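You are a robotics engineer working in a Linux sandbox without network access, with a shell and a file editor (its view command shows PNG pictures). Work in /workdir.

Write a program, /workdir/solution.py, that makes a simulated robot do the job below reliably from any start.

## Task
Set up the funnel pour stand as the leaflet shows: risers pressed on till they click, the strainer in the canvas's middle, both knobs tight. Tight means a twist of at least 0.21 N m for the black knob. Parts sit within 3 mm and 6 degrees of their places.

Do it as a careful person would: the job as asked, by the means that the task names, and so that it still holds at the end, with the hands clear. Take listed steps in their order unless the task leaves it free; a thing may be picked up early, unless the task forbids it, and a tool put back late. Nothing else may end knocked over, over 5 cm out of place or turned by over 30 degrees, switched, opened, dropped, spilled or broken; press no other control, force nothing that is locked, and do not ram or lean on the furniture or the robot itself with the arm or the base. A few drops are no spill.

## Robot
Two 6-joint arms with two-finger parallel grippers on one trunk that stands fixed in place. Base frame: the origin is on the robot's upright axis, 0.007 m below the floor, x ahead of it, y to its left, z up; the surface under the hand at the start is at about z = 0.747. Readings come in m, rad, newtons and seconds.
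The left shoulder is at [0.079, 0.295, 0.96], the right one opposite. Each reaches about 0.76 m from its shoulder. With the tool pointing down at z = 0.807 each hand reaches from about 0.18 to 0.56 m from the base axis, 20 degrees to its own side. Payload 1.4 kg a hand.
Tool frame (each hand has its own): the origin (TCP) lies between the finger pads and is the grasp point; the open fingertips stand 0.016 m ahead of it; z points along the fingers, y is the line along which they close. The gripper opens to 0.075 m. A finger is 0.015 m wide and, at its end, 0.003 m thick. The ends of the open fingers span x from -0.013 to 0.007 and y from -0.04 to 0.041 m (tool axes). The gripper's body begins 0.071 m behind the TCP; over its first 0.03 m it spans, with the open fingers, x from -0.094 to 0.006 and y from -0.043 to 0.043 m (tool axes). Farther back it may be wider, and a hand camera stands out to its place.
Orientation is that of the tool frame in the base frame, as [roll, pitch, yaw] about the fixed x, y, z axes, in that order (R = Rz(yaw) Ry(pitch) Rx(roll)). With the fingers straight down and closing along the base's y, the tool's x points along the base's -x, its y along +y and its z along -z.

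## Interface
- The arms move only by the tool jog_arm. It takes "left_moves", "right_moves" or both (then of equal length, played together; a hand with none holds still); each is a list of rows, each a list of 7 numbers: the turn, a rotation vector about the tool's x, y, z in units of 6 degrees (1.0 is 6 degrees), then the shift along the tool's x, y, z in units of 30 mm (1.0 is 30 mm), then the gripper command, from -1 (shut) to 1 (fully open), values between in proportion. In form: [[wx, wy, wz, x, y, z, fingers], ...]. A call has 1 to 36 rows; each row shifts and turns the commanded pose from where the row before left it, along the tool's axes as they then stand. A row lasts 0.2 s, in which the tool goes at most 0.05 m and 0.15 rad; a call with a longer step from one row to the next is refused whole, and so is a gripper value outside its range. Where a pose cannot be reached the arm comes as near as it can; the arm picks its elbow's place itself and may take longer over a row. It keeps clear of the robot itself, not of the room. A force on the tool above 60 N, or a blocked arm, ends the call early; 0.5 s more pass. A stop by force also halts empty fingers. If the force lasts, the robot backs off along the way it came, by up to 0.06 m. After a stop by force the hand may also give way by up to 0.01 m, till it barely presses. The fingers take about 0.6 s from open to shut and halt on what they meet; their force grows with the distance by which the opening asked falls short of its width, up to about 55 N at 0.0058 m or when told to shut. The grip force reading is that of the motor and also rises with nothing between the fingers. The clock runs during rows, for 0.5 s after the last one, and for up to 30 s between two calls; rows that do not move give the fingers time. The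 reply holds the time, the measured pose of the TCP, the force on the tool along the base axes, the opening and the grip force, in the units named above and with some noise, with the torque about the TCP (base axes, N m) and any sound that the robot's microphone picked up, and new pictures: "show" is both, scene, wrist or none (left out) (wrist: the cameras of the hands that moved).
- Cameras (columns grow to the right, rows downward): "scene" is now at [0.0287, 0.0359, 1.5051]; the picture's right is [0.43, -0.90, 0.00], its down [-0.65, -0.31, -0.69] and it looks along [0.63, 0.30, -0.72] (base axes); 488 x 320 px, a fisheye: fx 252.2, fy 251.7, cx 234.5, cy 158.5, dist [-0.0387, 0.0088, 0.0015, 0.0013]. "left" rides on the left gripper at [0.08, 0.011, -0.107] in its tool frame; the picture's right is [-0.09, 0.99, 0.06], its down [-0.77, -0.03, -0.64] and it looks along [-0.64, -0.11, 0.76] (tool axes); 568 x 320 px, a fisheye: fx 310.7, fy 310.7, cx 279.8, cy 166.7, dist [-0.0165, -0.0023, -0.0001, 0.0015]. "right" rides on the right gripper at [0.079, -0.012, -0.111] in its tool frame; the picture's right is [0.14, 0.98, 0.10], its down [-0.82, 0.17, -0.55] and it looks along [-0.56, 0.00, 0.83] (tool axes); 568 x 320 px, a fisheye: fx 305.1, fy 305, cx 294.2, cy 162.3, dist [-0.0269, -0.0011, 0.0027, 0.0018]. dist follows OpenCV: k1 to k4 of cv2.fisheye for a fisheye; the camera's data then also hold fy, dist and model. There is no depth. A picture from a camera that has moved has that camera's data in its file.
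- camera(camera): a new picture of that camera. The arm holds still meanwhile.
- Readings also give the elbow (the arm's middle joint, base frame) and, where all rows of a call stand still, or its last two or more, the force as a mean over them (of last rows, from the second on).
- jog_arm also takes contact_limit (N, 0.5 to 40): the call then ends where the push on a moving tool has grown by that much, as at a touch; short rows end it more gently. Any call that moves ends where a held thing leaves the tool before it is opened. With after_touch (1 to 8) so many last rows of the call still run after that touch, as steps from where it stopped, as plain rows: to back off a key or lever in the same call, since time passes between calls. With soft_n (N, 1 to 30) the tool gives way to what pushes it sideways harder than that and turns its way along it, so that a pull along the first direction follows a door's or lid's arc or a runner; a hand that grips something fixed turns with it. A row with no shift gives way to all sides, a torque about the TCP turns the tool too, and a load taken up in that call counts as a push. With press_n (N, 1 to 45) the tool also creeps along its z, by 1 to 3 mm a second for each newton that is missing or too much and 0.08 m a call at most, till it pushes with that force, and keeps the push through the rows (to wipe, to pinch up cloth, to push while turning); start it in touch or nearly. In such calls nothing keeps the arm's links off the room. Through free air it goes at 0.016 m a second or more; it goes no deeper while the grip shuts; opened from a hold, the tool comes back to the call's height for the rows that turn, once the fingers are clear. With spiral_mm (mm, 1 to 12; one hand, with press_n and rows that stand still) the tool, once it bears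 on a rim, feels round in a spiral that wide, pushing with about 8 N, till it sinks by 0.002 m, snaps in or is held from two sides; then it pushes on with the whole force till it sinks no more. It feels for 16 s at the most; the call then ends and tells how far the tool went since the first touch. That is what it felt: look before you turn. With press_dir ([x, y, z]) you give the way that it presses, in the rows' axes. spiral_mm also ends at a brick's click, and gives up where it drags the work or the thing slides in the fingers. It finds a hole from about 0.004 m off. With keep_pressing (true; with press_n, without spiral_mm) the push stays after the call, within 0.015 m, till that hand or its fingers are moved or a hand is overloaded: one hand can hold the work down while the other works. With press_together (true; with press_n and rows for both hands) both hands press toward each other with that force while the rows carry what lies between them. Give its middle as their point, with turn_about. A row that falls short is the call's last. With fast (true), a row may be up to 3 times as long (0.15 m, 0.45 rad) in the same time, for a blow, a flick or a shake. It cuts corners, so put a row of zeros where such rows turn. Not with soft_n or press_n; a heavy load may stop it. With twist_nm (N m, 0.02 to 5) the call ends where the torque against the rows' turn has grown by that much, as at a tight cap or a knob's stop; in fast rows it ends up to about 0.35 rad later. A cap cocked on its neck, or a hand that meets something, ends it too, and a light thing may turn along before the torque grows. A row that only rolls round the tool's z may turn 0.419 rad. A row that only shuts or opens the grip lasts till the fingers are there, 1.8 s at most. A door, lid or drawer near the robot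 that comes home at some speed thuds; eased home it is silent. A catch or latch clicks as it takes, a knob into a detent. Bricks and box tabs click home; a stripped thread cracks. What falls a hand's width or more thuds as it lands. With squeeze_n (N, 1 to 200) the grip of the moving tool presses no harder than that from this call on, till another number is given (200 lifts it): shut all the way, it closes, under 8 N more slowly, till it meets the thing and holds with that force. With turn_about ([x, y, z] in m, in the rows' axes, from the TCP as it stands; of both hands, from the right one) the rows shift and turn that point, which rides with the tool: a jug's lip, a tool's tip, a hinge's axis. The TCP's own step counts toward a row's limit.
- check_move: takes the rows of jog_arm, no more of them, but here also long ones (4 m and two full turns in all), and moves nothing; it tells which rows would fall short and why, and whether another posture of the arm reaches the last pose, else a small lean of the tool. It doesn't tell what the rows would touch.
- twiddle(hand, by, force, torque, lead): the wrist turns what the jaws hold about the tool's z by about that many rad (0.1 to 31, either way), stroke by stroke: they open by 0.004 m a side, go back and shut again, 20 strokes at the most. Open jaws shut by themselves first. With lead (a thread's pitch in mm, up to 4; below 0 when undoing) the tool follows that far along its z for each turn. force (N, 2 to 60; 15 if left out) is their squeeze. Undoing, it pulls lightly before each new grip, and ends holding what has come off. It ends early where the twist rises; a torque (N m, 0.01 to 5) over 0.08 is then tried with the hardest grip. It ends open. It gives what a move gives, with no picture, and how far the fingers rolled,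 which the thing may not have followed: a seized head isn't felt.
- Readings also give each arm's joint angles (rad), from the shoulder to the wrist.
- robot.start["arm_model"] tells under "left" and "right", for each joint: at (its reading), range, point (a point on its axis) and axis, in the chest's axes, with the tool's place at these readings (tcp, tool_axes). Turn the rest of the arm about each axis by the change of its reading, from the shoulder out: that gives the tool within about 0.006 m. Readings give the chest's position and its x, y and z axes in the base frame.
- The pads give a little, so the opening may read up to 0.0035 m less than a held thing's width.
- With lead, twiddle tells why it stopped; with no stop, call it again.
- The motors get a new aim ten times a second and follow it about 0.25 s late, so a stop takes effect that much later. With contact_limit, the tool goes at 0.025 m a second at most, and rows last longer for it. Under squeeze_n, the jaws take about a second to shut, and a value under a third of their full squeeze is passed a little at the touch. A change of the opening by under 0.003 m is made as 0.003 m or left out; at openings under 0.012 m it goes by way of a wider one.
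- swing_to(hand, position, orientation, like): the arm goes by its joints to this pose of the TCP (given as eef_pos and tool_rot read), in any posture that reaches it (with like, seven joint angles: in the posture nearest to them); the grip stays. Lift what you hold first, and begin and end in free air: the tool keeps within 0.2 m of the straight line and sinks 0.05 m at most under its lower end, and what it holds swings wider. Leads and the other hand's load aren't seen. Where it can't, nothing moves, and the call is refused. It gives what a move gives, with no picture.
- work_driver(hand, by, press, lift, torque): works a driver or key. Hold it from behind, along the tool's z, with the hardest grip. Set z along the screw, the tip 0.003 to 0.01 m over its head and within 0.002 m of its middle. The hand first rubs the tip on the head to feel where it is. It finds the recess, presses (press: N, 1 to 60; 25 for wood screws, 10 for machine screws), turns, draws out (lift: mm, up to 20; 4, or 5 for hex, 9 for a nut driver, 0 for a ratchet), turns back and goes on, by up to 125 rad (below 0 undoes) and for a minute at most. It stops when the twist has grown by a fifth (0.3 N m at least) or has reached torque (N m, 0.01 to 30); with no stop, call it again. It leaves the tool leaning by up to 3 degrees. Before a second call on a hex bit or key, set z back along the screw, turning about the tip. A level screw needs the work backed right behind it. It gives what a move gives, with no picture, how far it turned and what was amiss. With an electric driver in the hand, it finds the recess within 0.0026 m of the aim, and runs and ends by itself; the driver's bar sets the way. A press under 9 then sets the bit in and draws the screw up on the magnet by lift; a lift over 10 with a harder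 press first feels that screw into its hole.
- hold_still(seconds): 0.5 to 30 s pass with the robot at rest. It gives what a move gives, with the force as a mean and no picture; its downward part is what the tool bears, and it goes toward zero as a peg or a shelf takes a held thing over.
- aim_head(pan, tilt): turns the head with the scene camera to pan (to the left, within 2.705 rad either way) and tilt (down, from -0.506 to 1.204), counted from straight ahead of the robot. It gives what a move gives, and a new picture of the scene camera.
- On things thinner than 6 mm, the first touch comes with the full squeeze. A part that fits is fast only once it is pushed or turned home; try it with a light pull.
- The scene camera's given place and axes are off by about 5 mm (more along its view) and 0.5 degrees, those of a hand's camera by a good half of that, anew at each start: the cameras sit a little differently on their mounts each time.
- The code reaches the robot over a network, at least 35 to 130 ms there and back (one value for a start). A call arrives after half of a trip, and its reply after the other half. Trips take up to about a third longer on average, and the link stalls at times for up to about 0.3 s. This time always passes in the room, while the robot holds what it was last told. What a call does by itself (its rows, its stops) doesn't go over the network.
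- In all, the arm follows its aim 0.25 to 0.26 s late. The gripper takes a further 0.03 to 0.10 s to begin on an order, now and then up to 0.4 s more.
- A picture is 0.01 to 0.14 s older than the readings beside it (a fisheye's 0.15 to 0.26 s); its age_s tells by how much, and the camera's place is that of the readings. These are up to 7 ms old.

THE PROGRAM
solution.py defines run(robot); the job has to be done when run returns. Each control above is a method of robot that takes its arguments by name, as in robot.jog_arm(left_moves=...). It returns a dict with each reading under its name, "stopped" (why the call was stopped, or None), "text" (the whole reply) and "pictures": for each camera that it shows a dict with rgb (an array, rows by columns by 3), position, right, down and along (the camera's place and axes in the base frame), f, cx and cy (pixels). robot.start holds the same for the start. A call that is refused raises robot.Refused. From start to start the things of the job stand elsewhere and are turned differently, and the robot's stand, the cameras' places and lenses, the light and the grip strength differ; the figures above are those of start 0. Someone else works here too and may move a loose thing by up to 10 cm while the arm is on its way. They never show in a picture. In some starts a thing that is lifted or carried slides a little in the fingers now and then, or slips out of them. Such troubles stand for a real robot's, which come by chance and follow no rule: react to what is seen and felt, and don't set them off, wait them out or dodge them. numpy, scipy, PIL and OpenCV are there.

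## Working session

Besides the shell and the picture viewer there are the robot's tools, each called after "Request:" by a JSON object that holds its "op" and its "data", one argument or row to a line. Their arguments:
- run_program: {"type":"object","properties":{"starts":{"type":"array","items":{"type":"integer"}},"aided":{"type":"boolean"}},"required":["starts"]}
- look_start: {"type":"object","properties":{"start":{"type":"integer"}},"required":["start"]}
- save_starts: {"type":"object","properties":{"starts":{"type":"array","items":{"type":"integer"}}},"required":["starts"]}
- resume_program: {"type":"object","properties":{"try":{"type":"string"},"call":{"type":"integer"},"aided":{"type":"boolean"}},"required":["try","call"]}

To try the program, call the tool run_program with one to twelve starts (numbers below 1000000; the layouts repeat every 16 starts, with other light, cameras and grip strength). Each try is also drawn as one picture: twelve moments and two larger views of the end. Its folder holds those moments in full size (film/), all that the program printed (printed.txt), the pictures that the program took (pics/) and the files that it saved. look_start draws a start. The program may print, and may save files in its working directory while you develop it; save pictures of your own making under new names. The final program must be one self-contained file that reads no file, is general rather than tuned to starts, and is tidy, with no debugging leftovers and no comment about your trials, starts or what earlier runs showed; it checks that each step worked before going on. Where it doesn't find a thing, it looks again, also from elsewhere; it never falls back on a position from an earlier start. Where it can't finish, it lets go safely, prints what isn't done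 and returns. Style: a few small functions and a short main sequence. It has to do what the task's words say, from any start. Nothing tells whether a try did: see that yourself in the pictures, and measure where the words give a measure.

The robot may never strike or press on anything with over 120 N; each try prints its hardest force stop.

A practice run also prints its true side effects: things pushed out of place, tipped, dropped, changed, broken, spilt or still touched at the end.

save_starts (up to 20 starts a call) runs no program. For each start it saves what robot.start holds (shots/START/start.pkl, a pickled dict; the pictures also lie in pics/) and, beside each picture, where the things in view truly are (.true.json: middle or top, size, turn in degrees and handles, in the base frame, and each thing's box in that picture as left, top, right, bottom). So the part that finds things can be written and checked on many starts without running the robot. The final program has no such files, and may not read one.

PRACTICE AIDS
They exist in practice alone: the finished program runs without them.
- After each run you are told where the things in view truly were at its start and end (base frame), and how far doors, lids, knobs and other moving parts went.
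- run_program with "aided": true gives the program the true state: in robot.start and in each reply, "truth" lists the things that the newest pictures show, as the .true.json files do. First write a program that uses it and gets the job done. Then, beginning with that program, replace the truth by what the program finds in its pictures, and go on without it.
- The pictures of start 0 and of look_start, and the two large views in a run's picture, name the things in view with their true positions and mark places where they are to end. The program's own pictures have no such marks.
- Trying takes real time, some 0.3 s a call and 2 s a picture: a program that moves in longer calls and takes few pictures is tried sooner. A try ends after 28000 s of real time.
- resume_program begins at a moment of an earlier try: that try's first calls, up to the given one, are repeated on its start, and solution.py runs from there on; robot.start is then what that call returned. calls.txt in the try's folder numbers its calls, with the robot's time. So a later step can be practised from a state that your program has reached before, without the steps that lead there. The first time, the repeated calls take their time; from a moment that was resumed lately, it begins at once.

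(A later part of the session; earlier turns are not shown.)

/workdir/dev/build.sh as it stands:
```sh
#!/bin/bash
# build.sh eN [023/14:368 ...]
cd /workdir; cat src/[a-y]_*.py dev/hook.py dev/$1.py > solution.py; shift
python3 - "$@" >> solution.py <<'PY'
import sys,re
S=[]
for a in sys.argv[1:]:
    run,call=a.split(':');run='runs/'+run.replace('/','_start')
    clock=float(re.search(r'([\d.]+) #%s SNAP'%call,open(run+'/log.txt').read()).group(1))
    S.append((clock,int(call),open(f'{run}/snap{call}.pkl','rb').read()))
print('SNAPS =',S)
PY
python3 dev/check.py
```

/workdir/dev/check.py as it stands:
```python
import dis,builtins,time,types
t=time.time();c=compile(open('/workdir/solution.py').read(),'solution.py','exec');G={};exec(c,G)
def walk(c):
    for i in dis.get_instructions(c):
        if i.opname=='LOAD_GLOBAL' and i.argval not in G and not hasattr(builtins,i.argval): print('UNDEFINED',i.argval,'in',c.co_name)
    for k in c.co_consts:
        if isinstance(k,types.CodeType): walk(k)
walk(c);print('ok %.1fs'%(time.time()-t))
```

```bash
cd /workdir && cat src/d_arm.py src/e_bench.py
```

```text
# ---------------------------------------------------------------- the arms

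OPEN = 0.075
FRICTION = np.array([6.5, 6, 7, 9, 11, 11]) / 1000  # rad by which a joint's command leads before it moves
LOAD_FRICTION, DROOP = np.array([(0, 46, 32, 60, 60, 0), (0, 10, 27, 0, 0, 0)]) / 1000  # the same, per metre of gravity's lever
PLAY = np.array([3.5, 1.8, 0.6, 1.6, 2.2, 2]) / 1000  # rad by which a motor leads its link
STIFFNESS = np.array([80, 80, 80, 10, 10, 10])  # N m per rad of lead
FINENESS = np.array([10, 10, 10, 1, 1, 1])  # of the tool's readings, against those of the joints
NEAR = np.array([0.8 * MM, 0.8 * MM, 2.2 * MM, 0.025, 0.025, 0.012])  # how far off the tool counts as there
RAISE = np.array([0, -0.1, 0, 0.1, 0, 0])
OUTLOOKS = np.array([spin(Z, heading * DEG) @ spin(X, lean * DEG) @ spin(Y, tilt * DEG) @ DOWN
                     for heading in range(0, 360, 15) for tilt in range(-30, 46, 15) for lean in range(-60, 61, 20)])


class Trouble(Exception):
    """A step didn't work; the part's job starts over from a fresh look."""


class Arm:
    """One arm. Joint angles q are as its motors read them; tool poses are where the tool truly is."""

    def __init__(self, robot, name, bench):
        self.robot, self.name, self.bench = robot, name, bench
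        self.side = 1 if name == "right" else -1
        self.error, self.aim, self.clicked = np.zeros(9), np.zeros(6), False
        self.note(robot.start)
        self.aim, self.opening, self.held, self.hold = self.motors, OPEN, None, None
        self.parked = joint_angles(self.side, shift(0.16, -0.54 * self.side, 1.0) @ spin(Z, -1.1 * self.side) @ DOWN)
        self.mount = self.given_mount = inv(self.reading) @ View(robot.start["pictures"][name]).pose

    def note(self, reply):
        self.reply, self.width = reply, reply[self.name + "_gripper_width"]
        self.clicked |= "snap" in reply["text"]
        roll, pitch, yaw = reply[self.name + "_tool_rot"]
        self.reading = shift(reply[self.name + "_eef_pos"]) @ spin(Z, yaw) @ spin(Y, pitch) @ spin(X, roll)
        coarse = np.delete(reply[self.name + "_joint angles"], 2)
        slope = self.levers(coarse, (0, 0, 0)) * FINENESS
        self.motors = coarse + np.linalg.solve(slope @ slope.T + np.eye(6), slope @ (gap(links(self.side, coarse)[2], self.reading) * FINENESS))
        self.q = self.motors - PLAY * np.tanh(2 * (self.aim - self.motors) / (FRICTION + LOAD_FRICTION * abs(self.levers(self.motors)[:, 2])))

    def frames(self, q):
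        return [shift(self.error[6:]) @ link for link in links(self.side, q + self.error[:6])]

    def joints(self, tool):
        return joint_angles(self.side, shift(-self.error[6:]) @ tool) - self.error[:6]

    @property
    def tool(self):
        return self.frames(self.q)[2]

    def levers(self, q, point=(-0.044, 0, -0.12)):
        """How a point in the tool's frame (by default the hand's middle) shifts and turns with each joint."""
        *moved, still = links(self.side, q + 1e-5 * np.eye(7, 6))[2] @ shift(point)
        return np.array([gap(still, pose) for pose in moved]) / 1e-5

    def drag(self, q):
        """The leads that the joints need against friction and against gravity."""
        lever = self.levers(q)[:, 2]
        load = self.held.kind.weight * self.levers(q, apply(self.hold, self.held.kind.shape.centre))[:, 2] if self.held else 0
        return FRICTION + LOAD_FRICTION * abs(lever), DROOP * lever + load / STIFFNESS

    def room(self, q, opening, reach, ignore=None, load=np.zeros((0, 4))):
        """The clearance, up to reach, and the radius of each of the arm's balls at joint angles q."""
        forearm, wrist, tool = self.frames(q)
        half = np.multiply.outer(opening, shift(Y / 2) - np.eye(4))
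        groups = ((tool, HAND_BALLS), (tool + tool @ half, FINGER_BALLS), (tool - tool @ half, FINGER_BALLS * [1, -1, 1, 1]),
                  (wrist, WRIST_BALLS), (forearm, FOREARM_BALLS), (tool, load))
        centres = np.concatenate([apply(pose, balls[:, :3]) for pose, balls in groups], axis=1)
        radii = np.concatenate([balls[:, 3] for _, balls in groups])
        return np.minimum(self.bench.distance(centres, radii + reach, ignore), centres[..., 2] - self.bench.table) - radii, radii

    def effort(self, tools, opening, ignore=None):
        """A cost for each tool pose; infinite where it is out of reach or in something's way."""
        q = self.joints(tools)
        cost = strain(q)
        fine = np.isfinite(cost)
        if fine.any():
            room, radii = self.room(q[fine], np.broadcast_to(opening, cost.shape)[fine], 0.02, ignore)
            tight = np.maximum(1 - room / np.minimum(2 * MM + 1.2 * radii, 0.02), 0)
            cost[fine] += np.where(tight.max(axis=1) < 0.96, 4 * tight.max(axis=1) ** 3 + 0.5 * (tight ** 2).sum(axis=1), np.inf)
        return cost

    def jog(self, aims, **options):
        """Sends the commanded pose through these joint angles, one row each."""
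        poses = links(self.side, np.array([self.aim, *aims]))[2]
        rows = [np.r_[rotvec(step) / (6 * DEG), step[:3, 3] / 0.03, 2 * self.opening / OPEN - 1].tolist()
                for step in inv(poses[:-1]) @ poses[1:]]
        self.aim = aims[-1]
        for first in range(0, len(rows), 36):
            self.note(self.robot.jog_arm(**{self.name + "_moves": rows[first:first + 36]}, show="none", **options))
            if self.reply["stopped"]:
                why = self.reply["stopped"]
                self.relax()
                raise Trouble(why)
        if "out of reach" in self.reply["text"]:
            self.relax()
        return self.reply

    def relax(self):
        """Puts the commanded pose where the tool is."""
        self.aim = self.motors
        self.note(self.robot.swing_to(hand=self.name, position=self.reading[:3, 3].tolist(), like=np.insert(self.q, 2, 0).tolist(),
                                      orientation=Rotation.from_matrix(self.reading[:3, :3]).as_euler("xyz").tolist()))

    def follow(self, path, pace=0.035, **options):
        """Moves through joint angles, at pace metres a row, with each joint's command leading by its friction and load."""
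        aims, here = [self.aim], self.q
        friction, sag = self.drag(here)
        lead = (self.aim - here - sag).clip(-friction - 0.035, friction + 0.035) / friction
        for goal in path:
            sense = np.sign(goal - here) * (abs(goal - here) > 0.0012)
            lead += sense * np.maximum(1 - sense * lead, 0) * np.where(sense * lead > 0.5, 0.4, 1)
            lead[2] *= 1 if sense[2] else 0.5
            for q in np.linspace(here, goal, 2 + int(abs(goal - here).max() / 0.05)):
                friction, sag = self.drag(q)
                aims.append(q + lead * friction + sag)
            here = goal
        aims = np.array(aims)
        poses = links(self.side, aims)[2]
        steps = np.array([gap(a, b) for a, b in zip(poses, poses[1:])])
        along = np.r_[0, np.cumsum(np.maximum(norm(steps[:, :3], axis=1) / pace, norm(steps[:, 3:], axis=1) / min(0.13, 10 * pace)) + 1e-9)]
        marks = along[-1] - np.r_[np.arange(1.0, along[-1])[::-1], 0.4, 0.1, 0, 0]
        return self.jog(np.column_stack([np.interp(marks, along, joint) for joint in aims.T]), **options)

    def move(self, tool, pace=0.02, **options):
        """Moves the tool in a straight line."""
        step = gap(self.tool, tool)
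        parts = np.linspace(0, 1, 2 + int(norm(step[:3]) / 0.03 + norm(step[3:]) / 0.2))[1:]
        return self.follow([self.joints(nudged(self.tool, step * part)) for part in parts], pace, **options)

    def travel(self, goal):
        """Goes to joint angles by a low way that keeps well clear of everything."""
        load = np.zeros((0, 4))
        if self.held:
            points = self.held.kind.shape.points
            load = np.insert(apply(self.hold, points[::1 + len(points) // 60]), 3, 2 * MM, axis=1)
        least, best = np.inf, None
        for up, down in sorted(itertools.product((0, 1, 2, 3, 5, 7), repeat=2), key=sum):
            if 0.02 * (up + down) < least:
                vias = [(q + k * RAISE).clip(JOINT_LOW + 0.04, JOINT_HIGH - 0.04) for q, k in ((self.q, up), (goal, down)) if k]
                path = [self.q, *vias, goal]
                q = np.vstack([np.linspace(a, b, 2 + int(abs(b - a).max() / 0.03))[1:] for a, b in zip(path, path[1:])])
                room = self.room(q, max(self.width, self.opening), 0.05, self.held, load)[0].min(axis=1)
                cost = 0.02 * (up + down) + np.exp(-room[:-1] / 0.007).sum()
                least, best = min((least, best), (cost, path[1:]), key=lambda way: way[0])
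                ROOM[id(best)] = ROOM.get(id(best), (up, down, room.min()))
        if least > 1.5: log("TIGHT", least, ROOM[id(best)])
        ROOM.clear()
        self.follow(best)

    def trim(self, tool, near=NEAR):
        """A small move. The big joints go in jerks, so the wrist stands in for them where it can. Tells whether the tool was there already."""
        point = apply(self.hold, self.held.kind.foot) if self.held else 0.01 * Z
        miss, slope = gap(self.tool @ shift(point), tool @ shift(point)) / near, self.levers(self.q, point) / near
        if abs(miss).max() < 1:
            return True
        for used in (0, 0, 0), (0, 1, 0), (1, 0, 0), (1, 1, 0):
            weighted = slope * np.r_[used, 1, 1, 1][:, None] * [3, 3, 1, 1, 1, 1]
            step = np.linalg.lstsq(weighted.T, miss * [3, 3, 1, 1, 1, 1], rcond=1e-4)[0]
            if abs(miss - step @ slope).max() < 0.9 and abs(step).max() < 0.08:
                self.follow([self.q + step], 0.02)
                break
        else:
            used = (1, 1, 1)
            self.move(tool)
        log("    trim", used, miss * near * 1000, gap(self.tool @ shift(point), tool @ shift(point))[:3] * 1000, (self.aim - self.q - self.drag(self.q)[1]) / self.drag(self.q)[0])
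        return False

    def settle(self, tool, near=NEAR):
        return any(self.trim(tool, near) for _ in range(9))

    def touch(self, tool, below):
        """Lowers the tool toward a pose, and so far below it, till it bears on something. Returns its height over the pose."""
        for _ in range(40):
            height = self.tool[2, 3] - tool[2, 3]
            friction, sag = self.drag(self.q)
            if height < -below or (self.aim - self.q - sag - 1.7 * friction)[1] > 0.01:
                break
            self.trim(shift((height - 4 * MM) * Z) @ tool, NEAR * [1, 1, 0.5, 2, 2, 2])
        return height

    def push(self, base, force):
        """Pushes the held part with a force, from joint angles base."""
        aim = base + self.levers(base, self.hold[:3, 3])[:, :3] @ force / STIFFNESS
        return self.jog([*np.linspace(self.aim, aim, 2 + int(abs(aim - self.aim).max() / 0.03))[1:], aim])

    def grip(self, opening, squeeze=200):
        self.opening = min(opening, OPEN)
        self.jog([self.aim], squeeze_n=squeeze)

    def look(self):
        """A picture from the hand's camera; it also tells how a held part sits in the fingers."""
        view = View(self.robot.camera(camera=self.name)["pictures"][self.name])
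        if self.held and self.held.kind is not CANVAS:
            kind, view.pose, view.blockers = self.held.kind, self.mount, hand_blockers(np.eye(4), self.width)
            hold, score = track(view, kind.shape, self.hold, kind.play, 20)
            if score < 0.5:
                slid, better = track(view, kind.shape, self.hold, kind.play, 20, (0, 0, 0.007, 0, 0.15, 0))
                hold = slid if better > score + 0.08 else hold
            log("hold", score, gap(self.hold, hold) * 1000)
            self.hold, self.held.pose = hold, self.tool @ hold
        view.pose, view.blockers = self.tool @ self.mount, hand_blockers(self.tool, self.width)
        return view

    def outlooks(self, point, distance):
        """Joint angles from which the camera sees a point beyond the fingertips, with a cost for each."""
        sight = unit(0.03 * Z - self.mount[:3, 3])
        tools = np.concatenate([shift(point) @ OUTLOOKS @ shift(-self.mount[:3, 3] - far * distance * sight) for far in (1, 1.3, 1.7)])
        q = self.joints(tools)
        cost = np.repeat([0, 0.8, 2], len(OUTLOOKS)) + 4 * (1 + tools[:, 2, :3] @ sight) + 0.15 * abs(q - self.q).max(axis=1)
        best = np.argsort(cost + strain(q))[:300]
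        cost = cost[best] + self.effort(shift(-0.02 * Z) @ tools[best], OPEN) / 2 + strain(q[best]) / 2
        order = np.argsort(cost)[:np.isfinite(cost).sum()]
        return q[best][order], cost[order]


# ---------------------------------------------------------------- the bench

FOUND, SURE = 0.32, 0.45  # the lowest scores that count as a sighting, and as a sure one
FLOORS = {PAN: PAN_FLOOR * MM, CANVAS: 17 * MM}


class Thing:
    def __init__(self, name, kind, colour):
        self.name, self.kind, self.colour = name, kind, colour
        self.pose = self.origin = None
        self.seen = self.placed = self.perched = self.badly_held = False

    @property
    def centre(self):
        return apply(self.pose, self.kind.shape.centre)


class Bench:
    """The table, what is on it and the two arms that work there."""

    def __init__(self, robot):
        self.robot, self.table, self.top, self.head_error = robot, 0.74, None, np.eye(4)
        self.things = [Thing(*entry) for entry in KIT]
        self.pan, = self.named("drip pan")
        self.setbacks = 0
        self.arms = [Arm(robot, name, self) for name in ("right", "left")]

    @property
    def holder(self):
        return next((arm for arm in self.arms if arm.held), None)

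    def named(self, name):
        return [thing for thing in self.things if thing.name == name]

    def obstacles(self, *ignored):
        return [(t.kind.body, t.pose) for t in self.things if t not in ignored and t.pose is not None]

    def cover(self, *ignored):
        return self.obstacles(*ignored, *self.named("support"))

    def distance(self, points, reach, ignore=None):
        """How far points lie from the nearest thing, up to reach."""
        room = np.full(points.shape[:-1], reach)
        x, y, z = np.ascontiguousarray(np.moveaxis(points, -1, 0))
        for shape, pose in [(TRUNK, UPRIGHT), *self.obstacles(ignore)]:
            centre, half = apply(pose, shape.centre), abs(pose[:3, :3]) @ shape.half
            near = (abs(x - centre[0]) - half[0] < room) & (abs(y - centre[1]) - half[1] < room) & (z - centre[2] - half[2] < room)
            room[near] = np.minimum(room[near], shape.distance(apply(inv(pose), points[near])))
        return room

    def move(self, thing, pose):
        """Notes a thing's new pose; the pan and what is placed on it go together."""
        if thing.placed:
            step = pose @ inv(thing.pose)
            for other in self.things:
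                other.pose = step @ other.pose if other.placed else other.pose
        thing.pose = pose

    def level(self, point):
        """The height of what lies under a point: the table, the pan's floor or the canvas on its risers."""
        floors = [t.pose[2, 3] + FLOORS[t.kind] for t in self.things if t.placed and t.kind in FLOORS
                  and (abs(apply(inv(t.pose), point)[:2]) < t.kind.shape.half[:2]).all()]
        return max(floors, default=self.table)

    def search(self, view, thing, middle, span):
        view.others = self.cover(thing)
        level = self.table if max(span) > 0.15 else self.level(middle)
        score, pose = search(view, thing, np.r_[middle[:2], level], span)
        if pose is not None:
            pose = stud_first(view, thing, pose)
            pose[2, 3] += max(level - thing.kind.shape.bottom(pose), 0)
        return score, pose

    def use(self, arm):
        """Gets every other arm out of the way."""
        for other in self.arms:
            if other is not arm and abs(other.q - other.parked).max() > 0.2:
                other.travel(other.parked)
        return arm

    def look_down(self, y):
        """The head's picture of the table around a line straight ahead, y to the left."""
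        view = View(self.robot.aim_head(pan=1.8 * y, tilt=1.0)["pictures"]["scene"])
        view.pose, view.blockers = self.head_error @ view.pose, [(TRUNK, shift(-0.012 * X))]
        for arm in self.arms:
            view.blockers += hand_blockers(arm.tool, arm.width) + list(zip(LINKS, arm.frames(arm.q)))
        return view

    def look_at(self, point, distance, choice=0):
        """A hand's picture of a point; each choice looks from another side."""
        options = [(cost + 2 * (abs(arm.q - arm.parked).max() < 0.2), arm, q)
                   for arm in self.arms for q, cost in zip(*arm.outlooks(point, distance))]
        if not options:
            raise Trouble("no hand can look there")
        for _ in range(choice + 1):
            _, arm, q = min(options, key=lambda option: option[0])
            options = [option for option in options if option[1] is not arm or norm(option[2] - q) > 1.0] or options
        arm.opening = arm.opening if arm.held else OPEN
        self.use(arm).travel(q)
        arm.relax()
        return arm.look()


def survey(bench, things):
    """Finds things with the head's camera."""
    bench.use(None)
    views = {y: bench.look_down(y) for y in (0.25, -0.25)}
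    for thing in things:
        x, depth = (0.78, 0.15) if thing.kind is LEAFLET else (0.49, 0.32)
        found = [(*bench.search(view, thing, (x, y), (depth, 0.32)), view) for y, view in views.items()]
        score, pose, view = max(found, key=lambda entry: entry[0])
        if thing is bench.pan:
            stripe = np.linspace((-0.05, -0.093, 0.018), (0.05, -0.093, 0.018), 9)
            pose = max(pose, pose @ spin(Z, np.pi), key=lambda p: tint(view.sample(view.rgb, view.project(apply(p, stripe))))[:, 0].mean())
        bench.move(thing, pose)
        log("survey", thing.name, score, thing.centre, thing.pose[:3, 2])
    return views


def review(bench, view, thing):
    """Brings the poses of a thing's loose neighbours up to date."""
    for other in bench.things:
        if other.colour and other.pose is not None and not other.placed and other is not thing:
            if other.kind.body.distance(apply(inv(other.pose), thing.centre[None]))[0] < 0.1 + thing.kind.shape.radius / 2:
                if other.kind is LEAFLET:
                    view.others = bench.cover(other)
                    pose, score = track(view, LEAFLET.shape, other.pose, RESTING[:5] + [0.02], 20, (0.015, 0.015, 0, 0, 0, 0))
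                elif view.shows(other.centre[None]).all():
                    score, pose = bench.search(view, other, other.centre, [0.06 if other.kind is FUNNEL else 0.025] * 2)
                else:
                    continue
                log("  review", other.name, score, pose is not None and (apply(pose, other.kind.shape.centre) - other.centre) * 1000)
                if score > FOUND + 0.05:
                    other.pose, other.seen = pose, True


def hunt(bench, thing):
    """Looks the table over with the hands' cameras, and takes what is most like the thing."""
    last = bench.pan.centre if thing.pose is None else thing.centre
    spots = [bench.pan.centre + (x, y, 0) for x in (-0.17, 0.07) for y in (-0.42, -0.22, 0, 0.28)]
    best = 0.0
    for spot in sorted(spots, key=lambda spot: norm(spot - last)):
        score, pose = bench.search(bench.look_at(spot, 0.32), thing, spot, (0.17, 0.17))
        log("hunt", thing.name, spot, score, pose is not None and pose[:3, 3])
        if score > best:
            best, thing.pose = max((best, thing.pose), (score - 0.05 * (norm(pose[:3, 3] - last) > 0.15), pose), key=lambda found: found[0])
        if best > SURE:
            break


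def locate(bench, thing, rounds=3):
    """Finds a loose thing from close by; where it is gone, looks for it all over. Tells whether it is found."""
    for attempt in range(rounds):
        if attempt or thing.pose is None:
            hunt(bench, thing)
        for choice in range(3):
            before = thing.centre
            view = bench.look_at(before, 0.2 + 0.6 * thing.kind.shape.radius, choice)
            review(bench, view, thing)
            score, pose = bench.search(view, thing, before, (0.025, 0.025))
            if score < SURE:
                score, pose = max((score, pose), bench.search(view, thing, before, (0.12, 0.12)), key=lambda found: found[0])
            log("locate", thing.name, score, pose is not None and ((apply(pose, thing.kind.shape.centre) - before) * 1000, pose[:3, 2]))
            if score > FOUND:
                thing.pose = pose
                if norm(thing.centre - before) < 0.035 and (score > SURE - 0.03 * choice or attempt):
                    return True
            elif choice:
                break
    thing.pose = None
    return False


def sight_pan(bench, view):
    guess, slack = bench.pan.pose, [0.02] * 3 + [0.1] * 3
    rough = max((fit([view], PAN.shape, move @ guess, slack, widths=(8, 5, 2.5, 1.3))
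                 for move in slide(view, PAN.shape, guess, 44, 3)), key=lambda found: found[1])
    return fit([view], PAN_DETAIL, rough[0], slack, widths=(3, 2, 1.3))


def calibrate(bench):
    """Finds each arm's joint errors, its camera's seat and the pan's pose from pictures of the pan."""
    first, sightings = bench.pan.pose, []
    spread = np.r_[0.008, 0.008, 0.008, 0.01, np.tile([0.015, 0.015, 0.012, 0.05, 0.03, 0.06, 0.007, 0.007, 0.007], 2)]

    def misfit(x):
        values = x * spread
        bench.pan.pose = nudged(first, np.r_[values[:3], 0, 0, values[3]])
        bench.arms[0].error, bench.arms[1].error = values[4:13], values[13:]
        return np.concatenate([x] + [weight @ gap(arm.frames(q)[2] @ arm.mount @ seen, bench.pan.pose) for arm, q, seen, weight in sightings])

    x = np.zeros(len(spread))
    for arm in bench.arms:
        choices, cost = bench.use(arm).outlooks(bench.pan.centre, 0.29)
        apart, views = np.full(len(choices), 2.0), []
        while len(views) < 8 and sum(s[0] is arm for s in sightings) < 5:
            goal = choices[np.argmax(apart - 0.3 * cost)]
            apart = np.minimum(apart, norm(choices - goal, axis=1))
            arm.travel(goal)
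            view = arm.look()
            pose, score, info = sight_pan(bench, view)
            if score > 0.45:
                noise = 4 * inv(info + np.eye(6)) + np.diag([0.8 * MM] * 3 + [0.3 * DEG] * 3) ** 2
                sightings.append((arm, arm.q, inv(view.pose) @ pose, np.linalg.cholesky(inv(noise)).T))
            log("sight", arm.name, score, gap(pose, bench.pan.pose) * 1000)
            view.pose, view.blockers = arm.given_mount, []
            views.append(view)
            seat = fit(views, finger_outline(OPEN), np.eye(4), [0.003] * 3 + [0.004] * 3, widths=(12, 8, 5, 2.5, 1.3))[0]
            arm.mount = inv(seat) @ arm.given_mount
            x = least_squares(misfit, x).x
            misfit(x)
            bench.table = bench.pan.pose[2, 3]
        if sum(s[0] is arm for s in sightings) < 3:
            return False
    log("calibrated", x, misfit(x)[len(x):].std(), bench.pan.pose[:3, 3])
    return True


def take_stock(bench):
    """Finds everything, and ties arms and cameras to the pan, which has to lie still meanwhile."""
    for _ in range(4):
        for thing in bench.things:
            thing.pose = None
        survey(bench, bench.things)
        seen = bench.pan.pose
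        if calibrate(bench):
            known = bench.pan.pose
            survey(bench, [bench.pan])
            if norm(gap(seen, bench.pan.pose)[:2]) < 0.012:
                break
    else:
        raise Trouble("the hands' cameras don't find the drip pan")
    bench.head_error = shift(gap(seen, known)[:3])
    for thing in bench.things:
        thing.pose = bench.head_error @ thing.pose
        thing.pose[2, 3] = bench.table + min(thing.kind.rests, key=lambda rest: abs(rest[2, 2] - thing.pose[2, 2]))[2, 3]
    bench.pan.pose, bench.pan.seen, bench.pan.placed = known, True, True
    for thing in bench.things:
        if not thing.seen and thing.kind.grips is not None:
            locate(bench, thing, 2)
    for name, kind in ("canvas", REST), ("bridge", TRESTLE):
        part, = bench.named(name)
        if part.pose is None:
            raise Trouble("the %s isn't to be found" % name)
        bench.things.append(Thing("support", kind, None))
        bench.things[-1].pose = part.pose @ inv(part.kind.rests[0])
    sides = ConvexHull([t.centre[:2] for t in bench.things if t.pose is not None]).equations
    spots = np.mgrid[0.2:0.7:0.02, -0.6:0.6:0.02, 1:2].reshape(3, -1).T
    spots = spots[(spots @ sides.T).max(axis=1) < 0] * [1, 1, bench.table]
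    bench.top = spots[BRIDGE.shape.distance(apply(inv(part.pose), spots)) > 0.045, :2]
```

```bash
cd /workdir && cat src/f_plan.py src/g_hands.py
```

```text
# ---------------------------------------------------------------- choosing how to hold and pass a part

BACK, LIFT = 0.04, 0.04
PASS_COST = 6.0
STROKE = np.pi / 4  # by which a hand must be able to go round a knob
PINCHES = np.concatenate([spin(Z, heading * DEG) @ grips([(0, 0, 4)], np.arange(-60, 61, 2.5), depth)
                          for heading in range(0, 360, 10) for depth in (11, 15)])


def handholds(arm, thing, poses, turns, grips, upright=2.0, swing=0.0):
    """For each pose of a thing and each grip: the lowest cost over the thing's turns, and that tool pose."""
    tools = poses[:, None, None] @ turns[:, None] @ grips
    cost = upright * (1 + tools[..., 2, 2]) + 8 * tools[..., 2, 1] ** 2 + 40 * (1 - turns[:, None, 2, 2])
    cost[(tools[..., 2, 2] > 0.01) | (tools[..., 2, :] @ [-0.04, 0, -0.08, 1] < arm.bench.table + 0.03)] = np.inf
    opening = np.broadcast_to(np.minimum(thing.kind.width(grips) + thing.kind.spare, OPEN), cost.shape)
    swung = [poses[:, None, None] @ (turns @ spin(Z, -part * swing))[:, None] @ grips for part in (0.5, 1.1) if swing]
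    for moved in tools, tools @ shift(-BACK * Z), shift(LIFT * Z) @ tools, *swung:
        fine = np.isfinite(cost)
        cost[fine] += arm.effort(moved[fine], opening[fine], thing) * (1 if moved is tools else 0.4)
    best = cost.argmin(axis=1)
    return cost.min(axis=1), np.take_along_axis(tools, best[:, None, :, None, None], axis=1)[:, 0]


def blindness(kind, grips):
    """A cost for grips with which the hand's camera doesn't see the part's foot."""
    x, _, z = (apply(inv(grips), kind.foot[None])[:, 0] - [0.08, 0, -0.11]).T
    beyond = np.maximum(abs(np.arctan2(-x, z) - 35 * DEG) - 15 * DEG, 0)
    return np.where(beyond < 12 * DEG, 50 * beyond ** 2, np.inf)


def awkwardness(bench, thing):
    if thing.pose is None:
        return np.inf
    return min(handholds(arm, thing, thing.pose[None], thing.kind.spins, thing.kind.grips)[0].min() for arm in bench.arms)


def pinches(bench, thing):
    """The handiest of all fingertip grips on a thing, for when no proper grip reaches it."""
    tips = inv(thing.pose) @ shift(thing.centre) @ PINCHES
    tips = tips[thing.kind.width(tips) < 0.06]
    cost = np.minimum(*(handholds(arm, thing, thing.pose[None], UPRIGHT[None], tips)[0][0] for arm in bench.arms))
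    return tips[np.argsort(cost)[:5]]


def free_spots(bench, thing):
    """Resting poses for a thing on clear parts of the table, well apart."""
    shape, spots = thing.kind.shape, np.insert(bench.top, 2, bench.table + 0.01, axis=1)
    worth = bench.distance(spots, shape.radius + 0.05, thing) - 0.1 * abs(spots[:, 0] - 0.4) - 0.03 * abs(spots[:, 1])
    ways = [spin(Z, yaw * DEG) @ rest for rest in thing.kind.steady for yaw in range(0, 30 if rest is UPRIGHT else 360, 30)]
    poses = []
    for _ in range(12):
        spot = spots[worth.argmax()] - 0.01 * Z
        worth[norm(spots - spot, axis=1) < 0.07] = -np.inf
        poses += [shift(spot) @ way for way in ways]
    poses = np.reshape(poses, (-1, 4, 4))
    return poses[bench.distance(apply(poses, shape.points[::5]), 0.02, thing).min(axis=1) > 0.016]


def plan(bench, thing, goal):
    """The first leg of the easiest way to the goal: arm, grip, the tool's pose for it, the thing's next pose and whether that is the goal."""
    def both(poses, turns, **options):
        return [np.stack(x, axis=1) for x in zip(*(handholds(arm, thing, poses, turns, grips, **options) for arm in bench.arms))]

    kind, holder = thing.kind, bench.holder
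    extra = [inv(holder.hold)] if holder else pinches(bench, thing) if thing.badly_held else []
    grips = np.array([*kind.grips, *extra])
    (take,), (grasps,) = both(thing.pose[None], kind.spins)
    take += bench.setbacks * np.random.default_rng(bench.setbacks).random(take.shape)  # a retry takes another grip
    if holder:
        take[:], take[bench.arms.index(holder), -1] = np.inf, 0
    put, tools = both(goal[None], kind.spins, upright=60.0 if kind is RISER else 2.0, swing=STROKE * (kind is KNOB))
    put += blindness(kind, grips)
    if thing.badly_held:
        put[..., len(kind.grips):] = np.inf
    spots = free_spots(bench, thing)
    if (take + put).min() > take.min() + put.min() + PASS_COST and len(spots):
        retake, (drop, drop_tools) = both(spots, kind.spins)[0], both(spots, kind.drops)
        retake[..., len(kind.grips):] = np.inf
        tools = np.concatenate([tools, drop_tools])
        for _ in range(3):
            onward = (retake + put.min(axis=0)).min(axis=(1, 2), keepdims=True)
            put = np.concatenate([put[:1], drop + onward + PASS_COST])
    spot, arm, grip = np.unravel_index((take + put).argmin(), put.shape)
    log("plan", thing.name, "take", take.min(axis=1), "put", put[0].min(axis=1), "total", (take + put).min(), "spot", spot, "arm", arm, "grip", grip,
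        take[arm, grip], grasps[arm, grip][:3, 2], tools[spot, arm, grip][:3, 2], tools[spot, arm, grip][:3, 3])
    if not np.isfinite((take + put).min()):
        raise Trouble("no hand can bring the %s to its place" % thing.name)
    return bench.arms[arm], grips[grip], grasps[arm, grip], tools[spot, arm, grip] @ inv(grips[grip]), spot == 0


# ---------------------------------------------------------------- taking, carrying and letting go

STANDING = [0.01, 0.01, 0.004, 0.008, 0.008, 0.03]  # how far the stand may differ from where it was last seen


def refit(arm, thing, reach):
    view = arm.look()
    view.others = arm.bench.cover(thing)
    pose, score = track(view, thing.kind.shape, thing.pose, RESTING, reach)
    log("refit", thing.name, score, gap(thing.pose, pose) * 1000)
    if score < FOUND:
        raise Trouble("the %s isn't where it was seen" % thing.name)
    thing.pose = stud_first(view, thing, pose)
    if thing.pose is not pose:
        raise Trouble("the post lies the other way round")
    return view


def feel_table(arm, thing, approach, view):
    """Touches the table beside a thing, and moves the thing's pose along the line of sight onto that level."""
    shape = thing.kind.shape
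    arm.touch(thing.pose @ approach, 0.02)
    rise = finger_outline(arm.opening).bottom(arm.tool) - shape.bottom(thing.pose)
    log("table", rise * 1000, (finger_outline(arm.opening).bottom(arm.tool) - arm.bench.table) * 1000)
    sight = view.pose[:3, 3] - thing.centre
    thing.pose = fit([view], shape, shift(rise * sight / sight[2]) @ thing.pose, np.multiply(RESTING, [1, 1, 0.1, 0.5, 0.5, 1]))[0]


def pick(arm, thing, grip, grasp):
    """Closes in on a thing by sight, grips it and lifts it."""
    kind, bottom = thing.kind, thing.kind.shape.bottom(thing.pose)
    thing.pose, thing.perched = nearest(thing.pose @ kind.turns, grasp @ inv(grip)), False
    approach, arm.opening = inv(thing.pose) @ grasp, min(kind.width(grip) + kind.spare, OPEN)
    arm.bench.use(arm).travel(arm.joints(grasp @ shift(-BACK * Z)))
    for reach, steps in (40, (0.034, 0.028)), (12, (0.018, 0.01)):
        view = refit(arm, thing, reach)
        for back in steps:
            arm.move(thing.pose @ approach @ shift(-back * Z))
    if finger_outline(arm.opening).bottom(grasp) - 7 * MM < bottom < arm.bench.table + 0.01 and grasp[2, 0] > -0.65:
        feel_table(arm, thing, approach, view)
    arm.settle(thing.pose @ approach)
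    miss = gap(UPRIGHT, inv(arm.tool) @ thing.pose @ approach)
    log("at grasp", miss * 1000)
    arm.grip(0, kind.squeeze)
    log("gripped", kind.width(grip), arm.width)
    if abs(arm.width - kind.width(grip)) > 0.007:
        raise Trouble("the fingers missed the %s" % thing.name)
    arm.held, arm.hold = thing, nudged(UPRIGHT, miss * [1, 0, 1, 0, 1, 0]) @ inv(grip)
    thing.origin = arm.tool @ arm.hold
    arm.move(shift(LIFT * Z) @ thing.pose @ approach)


def let_go(arm):
    """Takes the load off the arm, opens a little and draws back."""
    arm.push(arm.q, 0 * Z)
    thing, arm.held = arm.held, None
    thing.pose = arm.tool @ arm.hold
    arm.grip(arm.width + 0.014)
    arm.move(arm.tool @ shift(-BACK * Z))


def set_down(arm, pose):
    arm.travel(arm.joints(shift(LIFT * Z) @ pose @ inv(arm.hold)))
    arm.look()
    arm.move(shift(0.012 * Z) @ pose @ inv(arm.hold))
    arm.touch(pose @ inv(arm.hold), 0.02)
    let_go(arm)


def sight_stand(bench, view, wide=False, felt=None):
    """Finds the pan, with all that is placed on it, anew in a picture; its height may be known by touch."""
    parts, last = [t for t in bench.things if t.placed], bench.pan.pose
    view.others = bench.cover(*parts)
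    shape = joined([(t.kind.detail, inv(last) @ t.pose) for t in parts])
    level = shift(*last[:2, 3], felt or bench.table) @ spin(Z, np.arctan2(last[1, 0], last[0, 0]))
    slack = np.multiply(STANDING, [1, 1, 0.05 if felt else 1, 1, 1, 1])
    pose, score = max(track(view, shape, level, slack, 10, (0.014 * wide, 0.014 * wide, 0, 0, 0, 0)),
                      fit([view], shape, last, slack, level)[:2], key=lambda found: found[1])
    log("anchor", score, gap(level, pose) * 1000, felt and (felt - last[2, 3]) * 1000)
    if score < FOUND:
        raise Trouble("the stand isn't where it was seen")
    bench.move(bench.pan, pose)


def sight_canvas(arm):
    """The hand's camera sees a held canvas only edge on, so the head tells how it sits, by comparing it with the pan."""
    bench, canvas = arm.bench, arm.held
    view, canvas.pose = bench.look_down(canvas.centre[1]), arm.tool @ arm.hold
    view.others = bench.cover(bench.pan)
    seen, first = track(view, PAN.shape, bench.pan.pose, [0.02, 0.02, 0.002, 0.003, 0.003, 0.03], 8)
    view.pose, view.others = inv(arm.tool) @ bench.pan.pose @ inv(seen) @ view.pose, []
    view.blockers = [(shape, inv(arm.tool) @ pose) for shape, pose in view.blockers]
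    hold, score = track(view, CANVAS.shape, arm.hold, [0.01, 0.0002, 0.01, 0.002, 0.1, 0.002], 8)
    log("head", first, gap(bench.pan.pose, seen) * 1000, score, gap(arm.hold, hold) * 1000)
    LOG[-1].update(pose=arm.tool @ view.pose, tool=arm.tool, width=arm.width, things=[(t.name, t.pose) for t in bench.things], tag=None); LOG[-1]['k']['camera'] = 'scene'
    arm.hold, canvas.pose = hold, arm.tool @ hold


def over(arm, seat, height=0.0):
    """The tool's pose that has the held part at a height over a seat on the stand."""
    return arm.bench.pan.pose @ shift(height * Z) @ seat @ inv(arm.hold)


def off_seat(arm, seat):
    foot = shift(arm.held.kind.foot)
    return gap(seat @ foot, inv(arm.bench.pan.pose) @ arm.tool @ arm.hold @ foot)


def line_up(arm, seat, height):
    """Brings the held part to a height over its seat, steering by sight."""
    arm.travel(arm.joints(over(arm, seat, height + 0.015)))
    for attempt in range(5):
        sight_stand(arm.bench, arm.look(), attempt == 0)
        if arm.held.kind is CANVAS:
            sight_canvas(arm)
        miss = off_seat(arm, seat)
        log("line", miss * 1000, rel(arm.held))
        if attempt and norm(miss[:2]) < 0.002 + attempt * MM and miss[2] < height + 0.008:
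            return
        arm.settle(over(arm, seat, height), NEAR * [1.5, 1.5, 2, 0.7, 0.7, 1])
    raise Trouble("the %s doesn't get over its place" % arm.held.name)


def tap(arm, seat, offset=(0, 0, 0)):
    """Lowers the held part toward its seat. Returns the height at which it bears."""
    arm.touch(shift(offset) @ over(arm, seat), 5 * MM)
    log("felt", np.multiply(offset, 1000), off_seat(arm, seat) * 1000, rel(arm.held))
    return off_seat(arm, seat)[2]


def aim_anew(arm, seat, rim):
    """The held part bears on a rim of known height. That settles the depth, which a picture leaves open."""
    bench, height = arm.bench, off_seat(arm, seat)[2]
    arm.move(over(arm, seat, height + 6 * MM))
    if abs(height - rim) < 6 * MM:
        sight_stand(bench, arm.look(), felt=bench.pan.pose[2, 3] + height - rim + 0.7 * MM)
    log("anew", rel(arm.held))


def is_seated(bench, thing, seat):
    """Looks whether a part that was let go sits in its place; if it sits close by, notes where."""
    seat = nearest(seat @ thing.kind.turns, inv(bench.pan.pose) @ thing.pose)
    shape, thing.pose, thing.placed = thing.kind.shape, bench.pan.pose @ seat, False
    for choice in range(2):
        view = bench.look_at(thing.centre, 0.18 + 0.7 * shape.radius, choice)
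        sight_stand(bench, view, True)
        view.others, place = bench.cover(thing), bench.pan.pose @ seat
        exact = fit([view], shape, place, [0.4 * MM] * 3 + [0.003] * 3, widths=(2, 1.3))[1]
        pose, score = track(view, shape, place, [0.01, 0.01, 0.002, 0.02, 0.02, 0.1], 20)
        miss = norm(gap(place, pose)[:2])
        log("check", thing.name, exact, score, gap(place, pose) * 1000, rel(thing))
        if score > FOUND and (miss > 1.8 * MM if thing.kind is STRAINER else score > exact + 0.15):
            thing.pose, thing.perched = pose, True
            return False
        if exact > FOUND - 0.05:
            return True
    return False
```

```bash
cd /workdir && cat src/h_steps.py src/i_main.py
```

```text
# ---------------------------------------------------------------- the leaflet's steps

TAPS = MM * np.vstack([np.zeros((2, 3)), ring(1.6, 0, sides=6), ring(3.2, 0, sides=8)])
CANVAS_SEAT, STUD_TIP = 38.5 * MM, 6 * MM
NOTCH, TIGHT = np.pi / 16, 0.33  # a knob is turned notch by notch (rad) till its twist has grown by so much (N m)


def feel_in(arm, seat, rim):
    """Lowers the held part onto its seat; as long as it stays up on the rim, lifts it and tries again close by."""
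    for count, offset in enumerate(TAPS):
        if count == 1:
            aim_anew(arm, seat, rim)
        arm.settle(shift(offset) @ over(arm, seat, rim + 6 * MM), NEAR * [1, 1, 1.3, 1.5, 1.5, 1])
        if tap(arm, seat, offset) < rim / 2:
            return
    raise Trouble("the %s doesn't go in" % arm.held.name)


def press_riser(arm, seat):
    arm.clicked = False
    line_up(arm, seat, 0.018)
    feel_in(arm, seat, 0.0097)
    base = arm.q
    for force in (6, 12, 20, 28, 36, 44):
        if not arm.clicked:
            arm.push(base, -force * Z)
            log("push", force, off_seat(arm, seat) * 1000)
    arm.push(base, 0 * Z)
    if not arm.clicked:
        raise Trouble("the riser doesn't click")


def lay_canvas(arm, seat):
    """The hand can't lie flat so low. The far side is hooked behind the risers' nubs; then, as the hand sinks, the canvas prises the fingers apart."""
    flat = nearest(shift(CANVAS_SEAT * Z) @ CANVAS.turns, seat)
    tilted = flat @ shift(0.055 * X) @ spin(Y, angle(seat[:3, 2], Z)) @ shift(-0.052 * X)
    line_up(arm, tilted, 0.016)
    arm.settle(over(arm, tilted), 1.5 * NEAR)
    log("down", rel(arm.held))
    arm.grip(0, 5)
    start, end = arm.tool, over(arm, shift(-0.006 * flat[:3, 0]) @ seat, -0.003)
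    for part in (0.25, 0.5, 0.75, 1, 1):
        arm.move(nudged(start, part * gap(start, end)), 0.005)
    log("hooked", rel(arm.held), arm.width, gap(arm.tool, end)[:3] * 1000)


def stand_strainer(arm, seat):
    line_up(arm, seat, 0.009)
    tap(arm, seat)
    aim_anew(arm, seat, 0)
    for attempt in range(5):
        arm.settle(over(arm, seat, 4 * MM))
        arm.settle(over(arm, seat, 0.5 * MM), NEAR * [1, 1, 0.5, 1, 1, 2])
        log("set", off_seat(arm, seat) * 1000, rel(arm.held))
        if norm(off_seat(arm, seat)[:3] * [1, 1, 0.5]) < (1.1 + 0.2 * attempt) * MM:
            return


def stand_post(arm, seat):
    """The post goes in leaning, one corner first; drawn into the socket's corner, it is set upright."""
    def foot(lean, slide, height):
        tipped = shift((0.01 + slide) * corner) @ turn(lean * DEG * unit(np.cross(Z, corner))) @ shift(-0.01 * corner)
        return over(arm, seat @ tipped, height)

    for corner in sorted(box(1, 1, 0)[::2], key=lambda corner: -arm.hold[2, :3] @ corner):
        line_up(arm, seat, 0.036)
        arm.settle(foot(8, -3 * MM, 0.034), NEAR * 1.6)
        height = arm.touch(foot(8, -3 * MM, 0), -0.015)
        log("corner", corner, height * 1000, rel(arm.held))
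        for lean, slide, sink in (8, 0, 2), (8, 3, 3), (4, 3, 4), (0, 2, 6), (0, 0, 9):
            arm.move(foot(lean, slide * MM, height - sink * MM), 0.004)
        if tap(arm, seat) < 0.012:
            return
        arm.move(over(arm, seat, 0.045))
    raise Trouble("the post doesn't go in")


def lay_bridge(arm, seat):
    """The end that the camera sees goes on first. Held loosely, the other end is swung to and fro till it drops on its stud."""
    def swung(rise, swing=0, along=0):
        ends = spin(Z, swing / (2 * SPAN)) @ spin(Y, -rise / (2 * SPAN))
        return seat @ shift(BRIDGE.foot + along * MM * X) @ ends @ shift(-BRIDGE.foot)

    line_up(arm, swung(20), 0.024)
    feel_in(arm, swung(20), 0.016)
    arm.settle(over(arm, swung(12), 3 * MM), NEAR * [1, 1, 1, 0.6, 0.6, 0.4])
    arm.grip(0, 2)
    for swing, along in (0, 0), (6, 0), (-6, 0), (-6, 2), (6, 2), (6, -2), (-6, -2), (0, 0):
        arm.move(over(arm, swung(0, swing, along), 3 * MM), 0.003)
        log("swing", swing, off_seat(arm, seat) * 1000, rel(arm.held))


def takes_bridge_along(arm, seat):
    """Tries the held knob with a light pull: on its thread it lifts the bridge's end."""
    bench, low, (bridge,) = arm.bench, arm.tool, arm.bench.named("bridge")
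    view = arm.look()
    view.others = bench.cover(bridge)
    before = track(view, BRIDGE.shape, bridge.pose, [0.005, 0.005, 0.001, 0.008, 0.008, 0.03], 10)[0]
    arm.settle(shift(0.012 * Z) @ low, NEAR * [3, 3, 1.3, 2, 2, 3])
    view = arm.look()
    view.others, rise = bench.cover(bridge), arm.tool[2, 3] - low[2, 3]
    way = bench.pan.pose[:3, 0] * np.sign(seat[0, 3])
    lifted = nudged(before, rise * np.r_[Z / 2, np.cross(way, Z) / (2 * SPAN * MM)])
    stayed, came = (fit([view], BRIDGE.shape, pose, [0.5 * MM] * 3 + [0.003] * 3, widths=(2.5, 1.3))[1] for pose in (before, lifted))
    log("pull", rise * 1000, stayed, came, rel(arm.held), rel(bridge))
    return came > stayed or rise < 5 * MM


def screw_knob(arm, seat):
    """Starts the knob on its thread, then turns it down stroke by stroke till it is tight."""
    circle = seat @ spin(Z, -NOTCH * np.arange(48))
    cost = arm.effort(over(arm, circle), 0.055, arm.held) + strain(arm.joints(over(arm, circle, 0.03)))
    arc = circle[min((slice(first, first + count + 1) for first in range(0, 32, 2) for count in (4, 8, 12)),
                     key=lambda part: cost[part].max() - 4 * np.log(part.stop - part.start))]
    log("arc", len(arc), cost[:32:2])
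    for count, offset in enumerate(TAPS[1:]):
        if count % 4 == 0:
            line_up(arm, arc[0], STUD_TIP + 0.01)
            tap(arm, arc[0])
            aim_anew(arm, arc[0], STUD_TIP - 0.5 * MM)
        arm.settle(shift(offset) @ over(arm, arc[0], STUD_TIP + 5 * MM))
        height = tap(arm, arc[0], offset)
        arm.follow(arm.joints(shift(offset) @ over(arm, arc[1:], height - MM)))
        if takes_bridge_along(arm, seat):
            break
    else:
        raise Trouble("the knob doesn't catch its thread")
    arm.settle(over(arm, arc[-1], height), 2 * NEAR)
    twists = []
    while len(twists) * NOTCH < 16 * np.pi:
        level = height - min(1.25 * MM * len(twists) * NOTCH / (2 * np.pi), 5 * MM)
        arm.grip(0.055)
        arm.follow(arm.joints(over(arm, arc[::-1], level + 2 * MM)))
        arm.relax()
        arm.settle(over(arm, arc[0], level), NEAR * [2, 2, 0.8, 2, 2, 3])
        arm.grip(0, KNOB.squeeze)
        if arm.width < 0.025:
            raise Trouble("the knob has come off")
        for q in arm.joints(over(arm, arc[1:], level)):
            twists.append(arm.follow([q])[arm.name + "_moment"][2])
            if twists[-1] > np.median(twists) + TIGHT:
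                log("tight", len(twists), np.median(twists), twists[-6:], rel(arm.held))
                return
        log("  stroke", twists[1 - len(arc):], arm.width, rel(arm.held))
    raise Trouble("the knob doesn't get tight")


def hang_funnel(arm, seat):
    line_up(arm, seat, 0.034)
    feel_in(arm, seat, 0.0255)


# Each step: the part, its seats in the pan's frame (mm; the orange stripe is at -y) and how it goes on.
STEPS = [("riser", box(PEG, PEG, (PAN_FLOOR, PAN_FLOOR))[::2], press_riser),
         ("canvas", [(0, 0, 38.5)], lay_canvas),
         ("strainer", [(0, 0, 55.5)], stand_strainer),
         ("post", [(SPAN, 0, PAN_FLOOR), (-SPAN, 0, PAN_FLOOR)], stand_post),
         ("bridge", [(0, 0, 134.5)], lay_bridge),
         ("knob", [(SPAN, 0, 144.5), (-SPAN, 0, 144.5)], screw_knob),
         ("purple funnel", [(-56, 0, 119)], hang_funnel),
         ("white funnel", [(0, 0, 119)], hang_funnel),
         ("teal funnel", [(56, 0, 119)], hang_funnel)]


# ---------------------------------------------------------------- the job

def bring(bench, thing, seat):
    """Gets a thing into a hand that can take it to its seat. Returns that arm and the seat, turned to suit it."""
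    for _ in range(6):
        if not bench.holder:
            if not (thing.perched or locate(bench, thing)):
                raise Trouble("the %s isn't to be found" % thing.name)
            thing.badly_held = awkwardness(bench, thing) > 20
            arm, grip, grasp, _, _ = plan(bench, thing, bench.pan.pose @ seat)
            pick(arm, thing, grip, grasp)
        bench.holder.look()
        arm, _, _, pose, last = plan(bench, thing, bench.pan.pose @ seat)
        if last:
            snap(bench, "holding " + thing.name)
            return arm, inv(bench.pan.pose) @ pose
        set_down(arm, pose)
    raise Trouble("no good hold on the %s" % thing.name)


def recover(bench, put_back):
    """After a setback: gets the hands clear and finds the stand anew."""
    for arm in bench.arms:
        if abs(arm.q - arm.parked).max() > 0.2:
            arm.relax()
            if arm.held and (arm.opening or arm.width < 0.008):
                arm.held.pose, arm.held = arm.tool @ arm.hold, None
            if not (arm.held or arm.opening):
                arm.grip(arm.width + 0.014)
            arm.move(shift(0.03 * Z) @ arm.tool if arm.held else arm.tool @ shift(-BACK * Z))
    if bench.holder and put_back:
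        set_down(bench.holder, bench.holder.held.origin)
    known = bench.pan.pose
    survey(bench, [bench.pan])
    if norm(gap(known, bench.pan.pose)[:2]) < 0.012:
        bench.move(bench.pan, known)


def install(bench, name, seat, fasten):
    """Puts a part of that name on a seat, and starts over after each setback."""
    thing = None
    for bench.setbacks in range(8):
        try:
            if bench.setbacks and not thing.perched:
                recover(bench, bench.setbacks % 2 == 0 and thing.kind is not CANVAS)
            if not (bench.holder or thing and thing.perched):
                thing = min((t for t in bench.named(name) if not t.placed), key=lambda t: awkwardness(bench, t))
            arm, turned = bring(bench, thing, seat)
            fasten(arm, turned)
            let_go(arm)
            if thing.kind in (RISER, KNOB) or is_seated(bench, thing, seat):
                thing.pose, thing.placed = nearest(bench.pan.pose @ seat @ thing.kind.turns, thing.pose), True
                log("DONE", name, rel(thing))
                snap(bench, name)
                return
        except (Trouble, bench.robot.Refused) as trouble:
            log("SETBACK", name, trouble)
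    raise Trouble("the %s isn't in its place" % name)


def run(robot):
    bench = unsnap(robot) if robot.start["clock"] > 5 else Bench(robot)
    STATE["bench"] = bench
    try:
        if not bench.pan.placed:
            take_stock(bench)
            snap(bench, "calibrated")
        for name, places, fasten in STEPS:
            for place in sorted(np.multiply(places, MM), key=lambda place: -apply(bench.pan.pose, place)[0]):
                if not any(t.placed and norm(apply(bench.pan.pose, place) - t.pose[:3, 3]) < 0.01 for t in bench.named(name)):
                    install(bench, name, shift(place), fasten)
        print("The stand is set up.")
    except Trouble as trouble:
        print("Not finished:", trouble)
    bench.use(None)
```

```bash
cd /workdir && dev/build.sh full && cat dev/full.py && ls runs | tail -3 && du -sh runs && df -h /workdir | tail -1
```

```text
ok 0.6s
run = wrap(run)
043_start8
044_start8
045_start8
2.3G	runs
/dev/vda        252G  3.7G   78G   5% /
```

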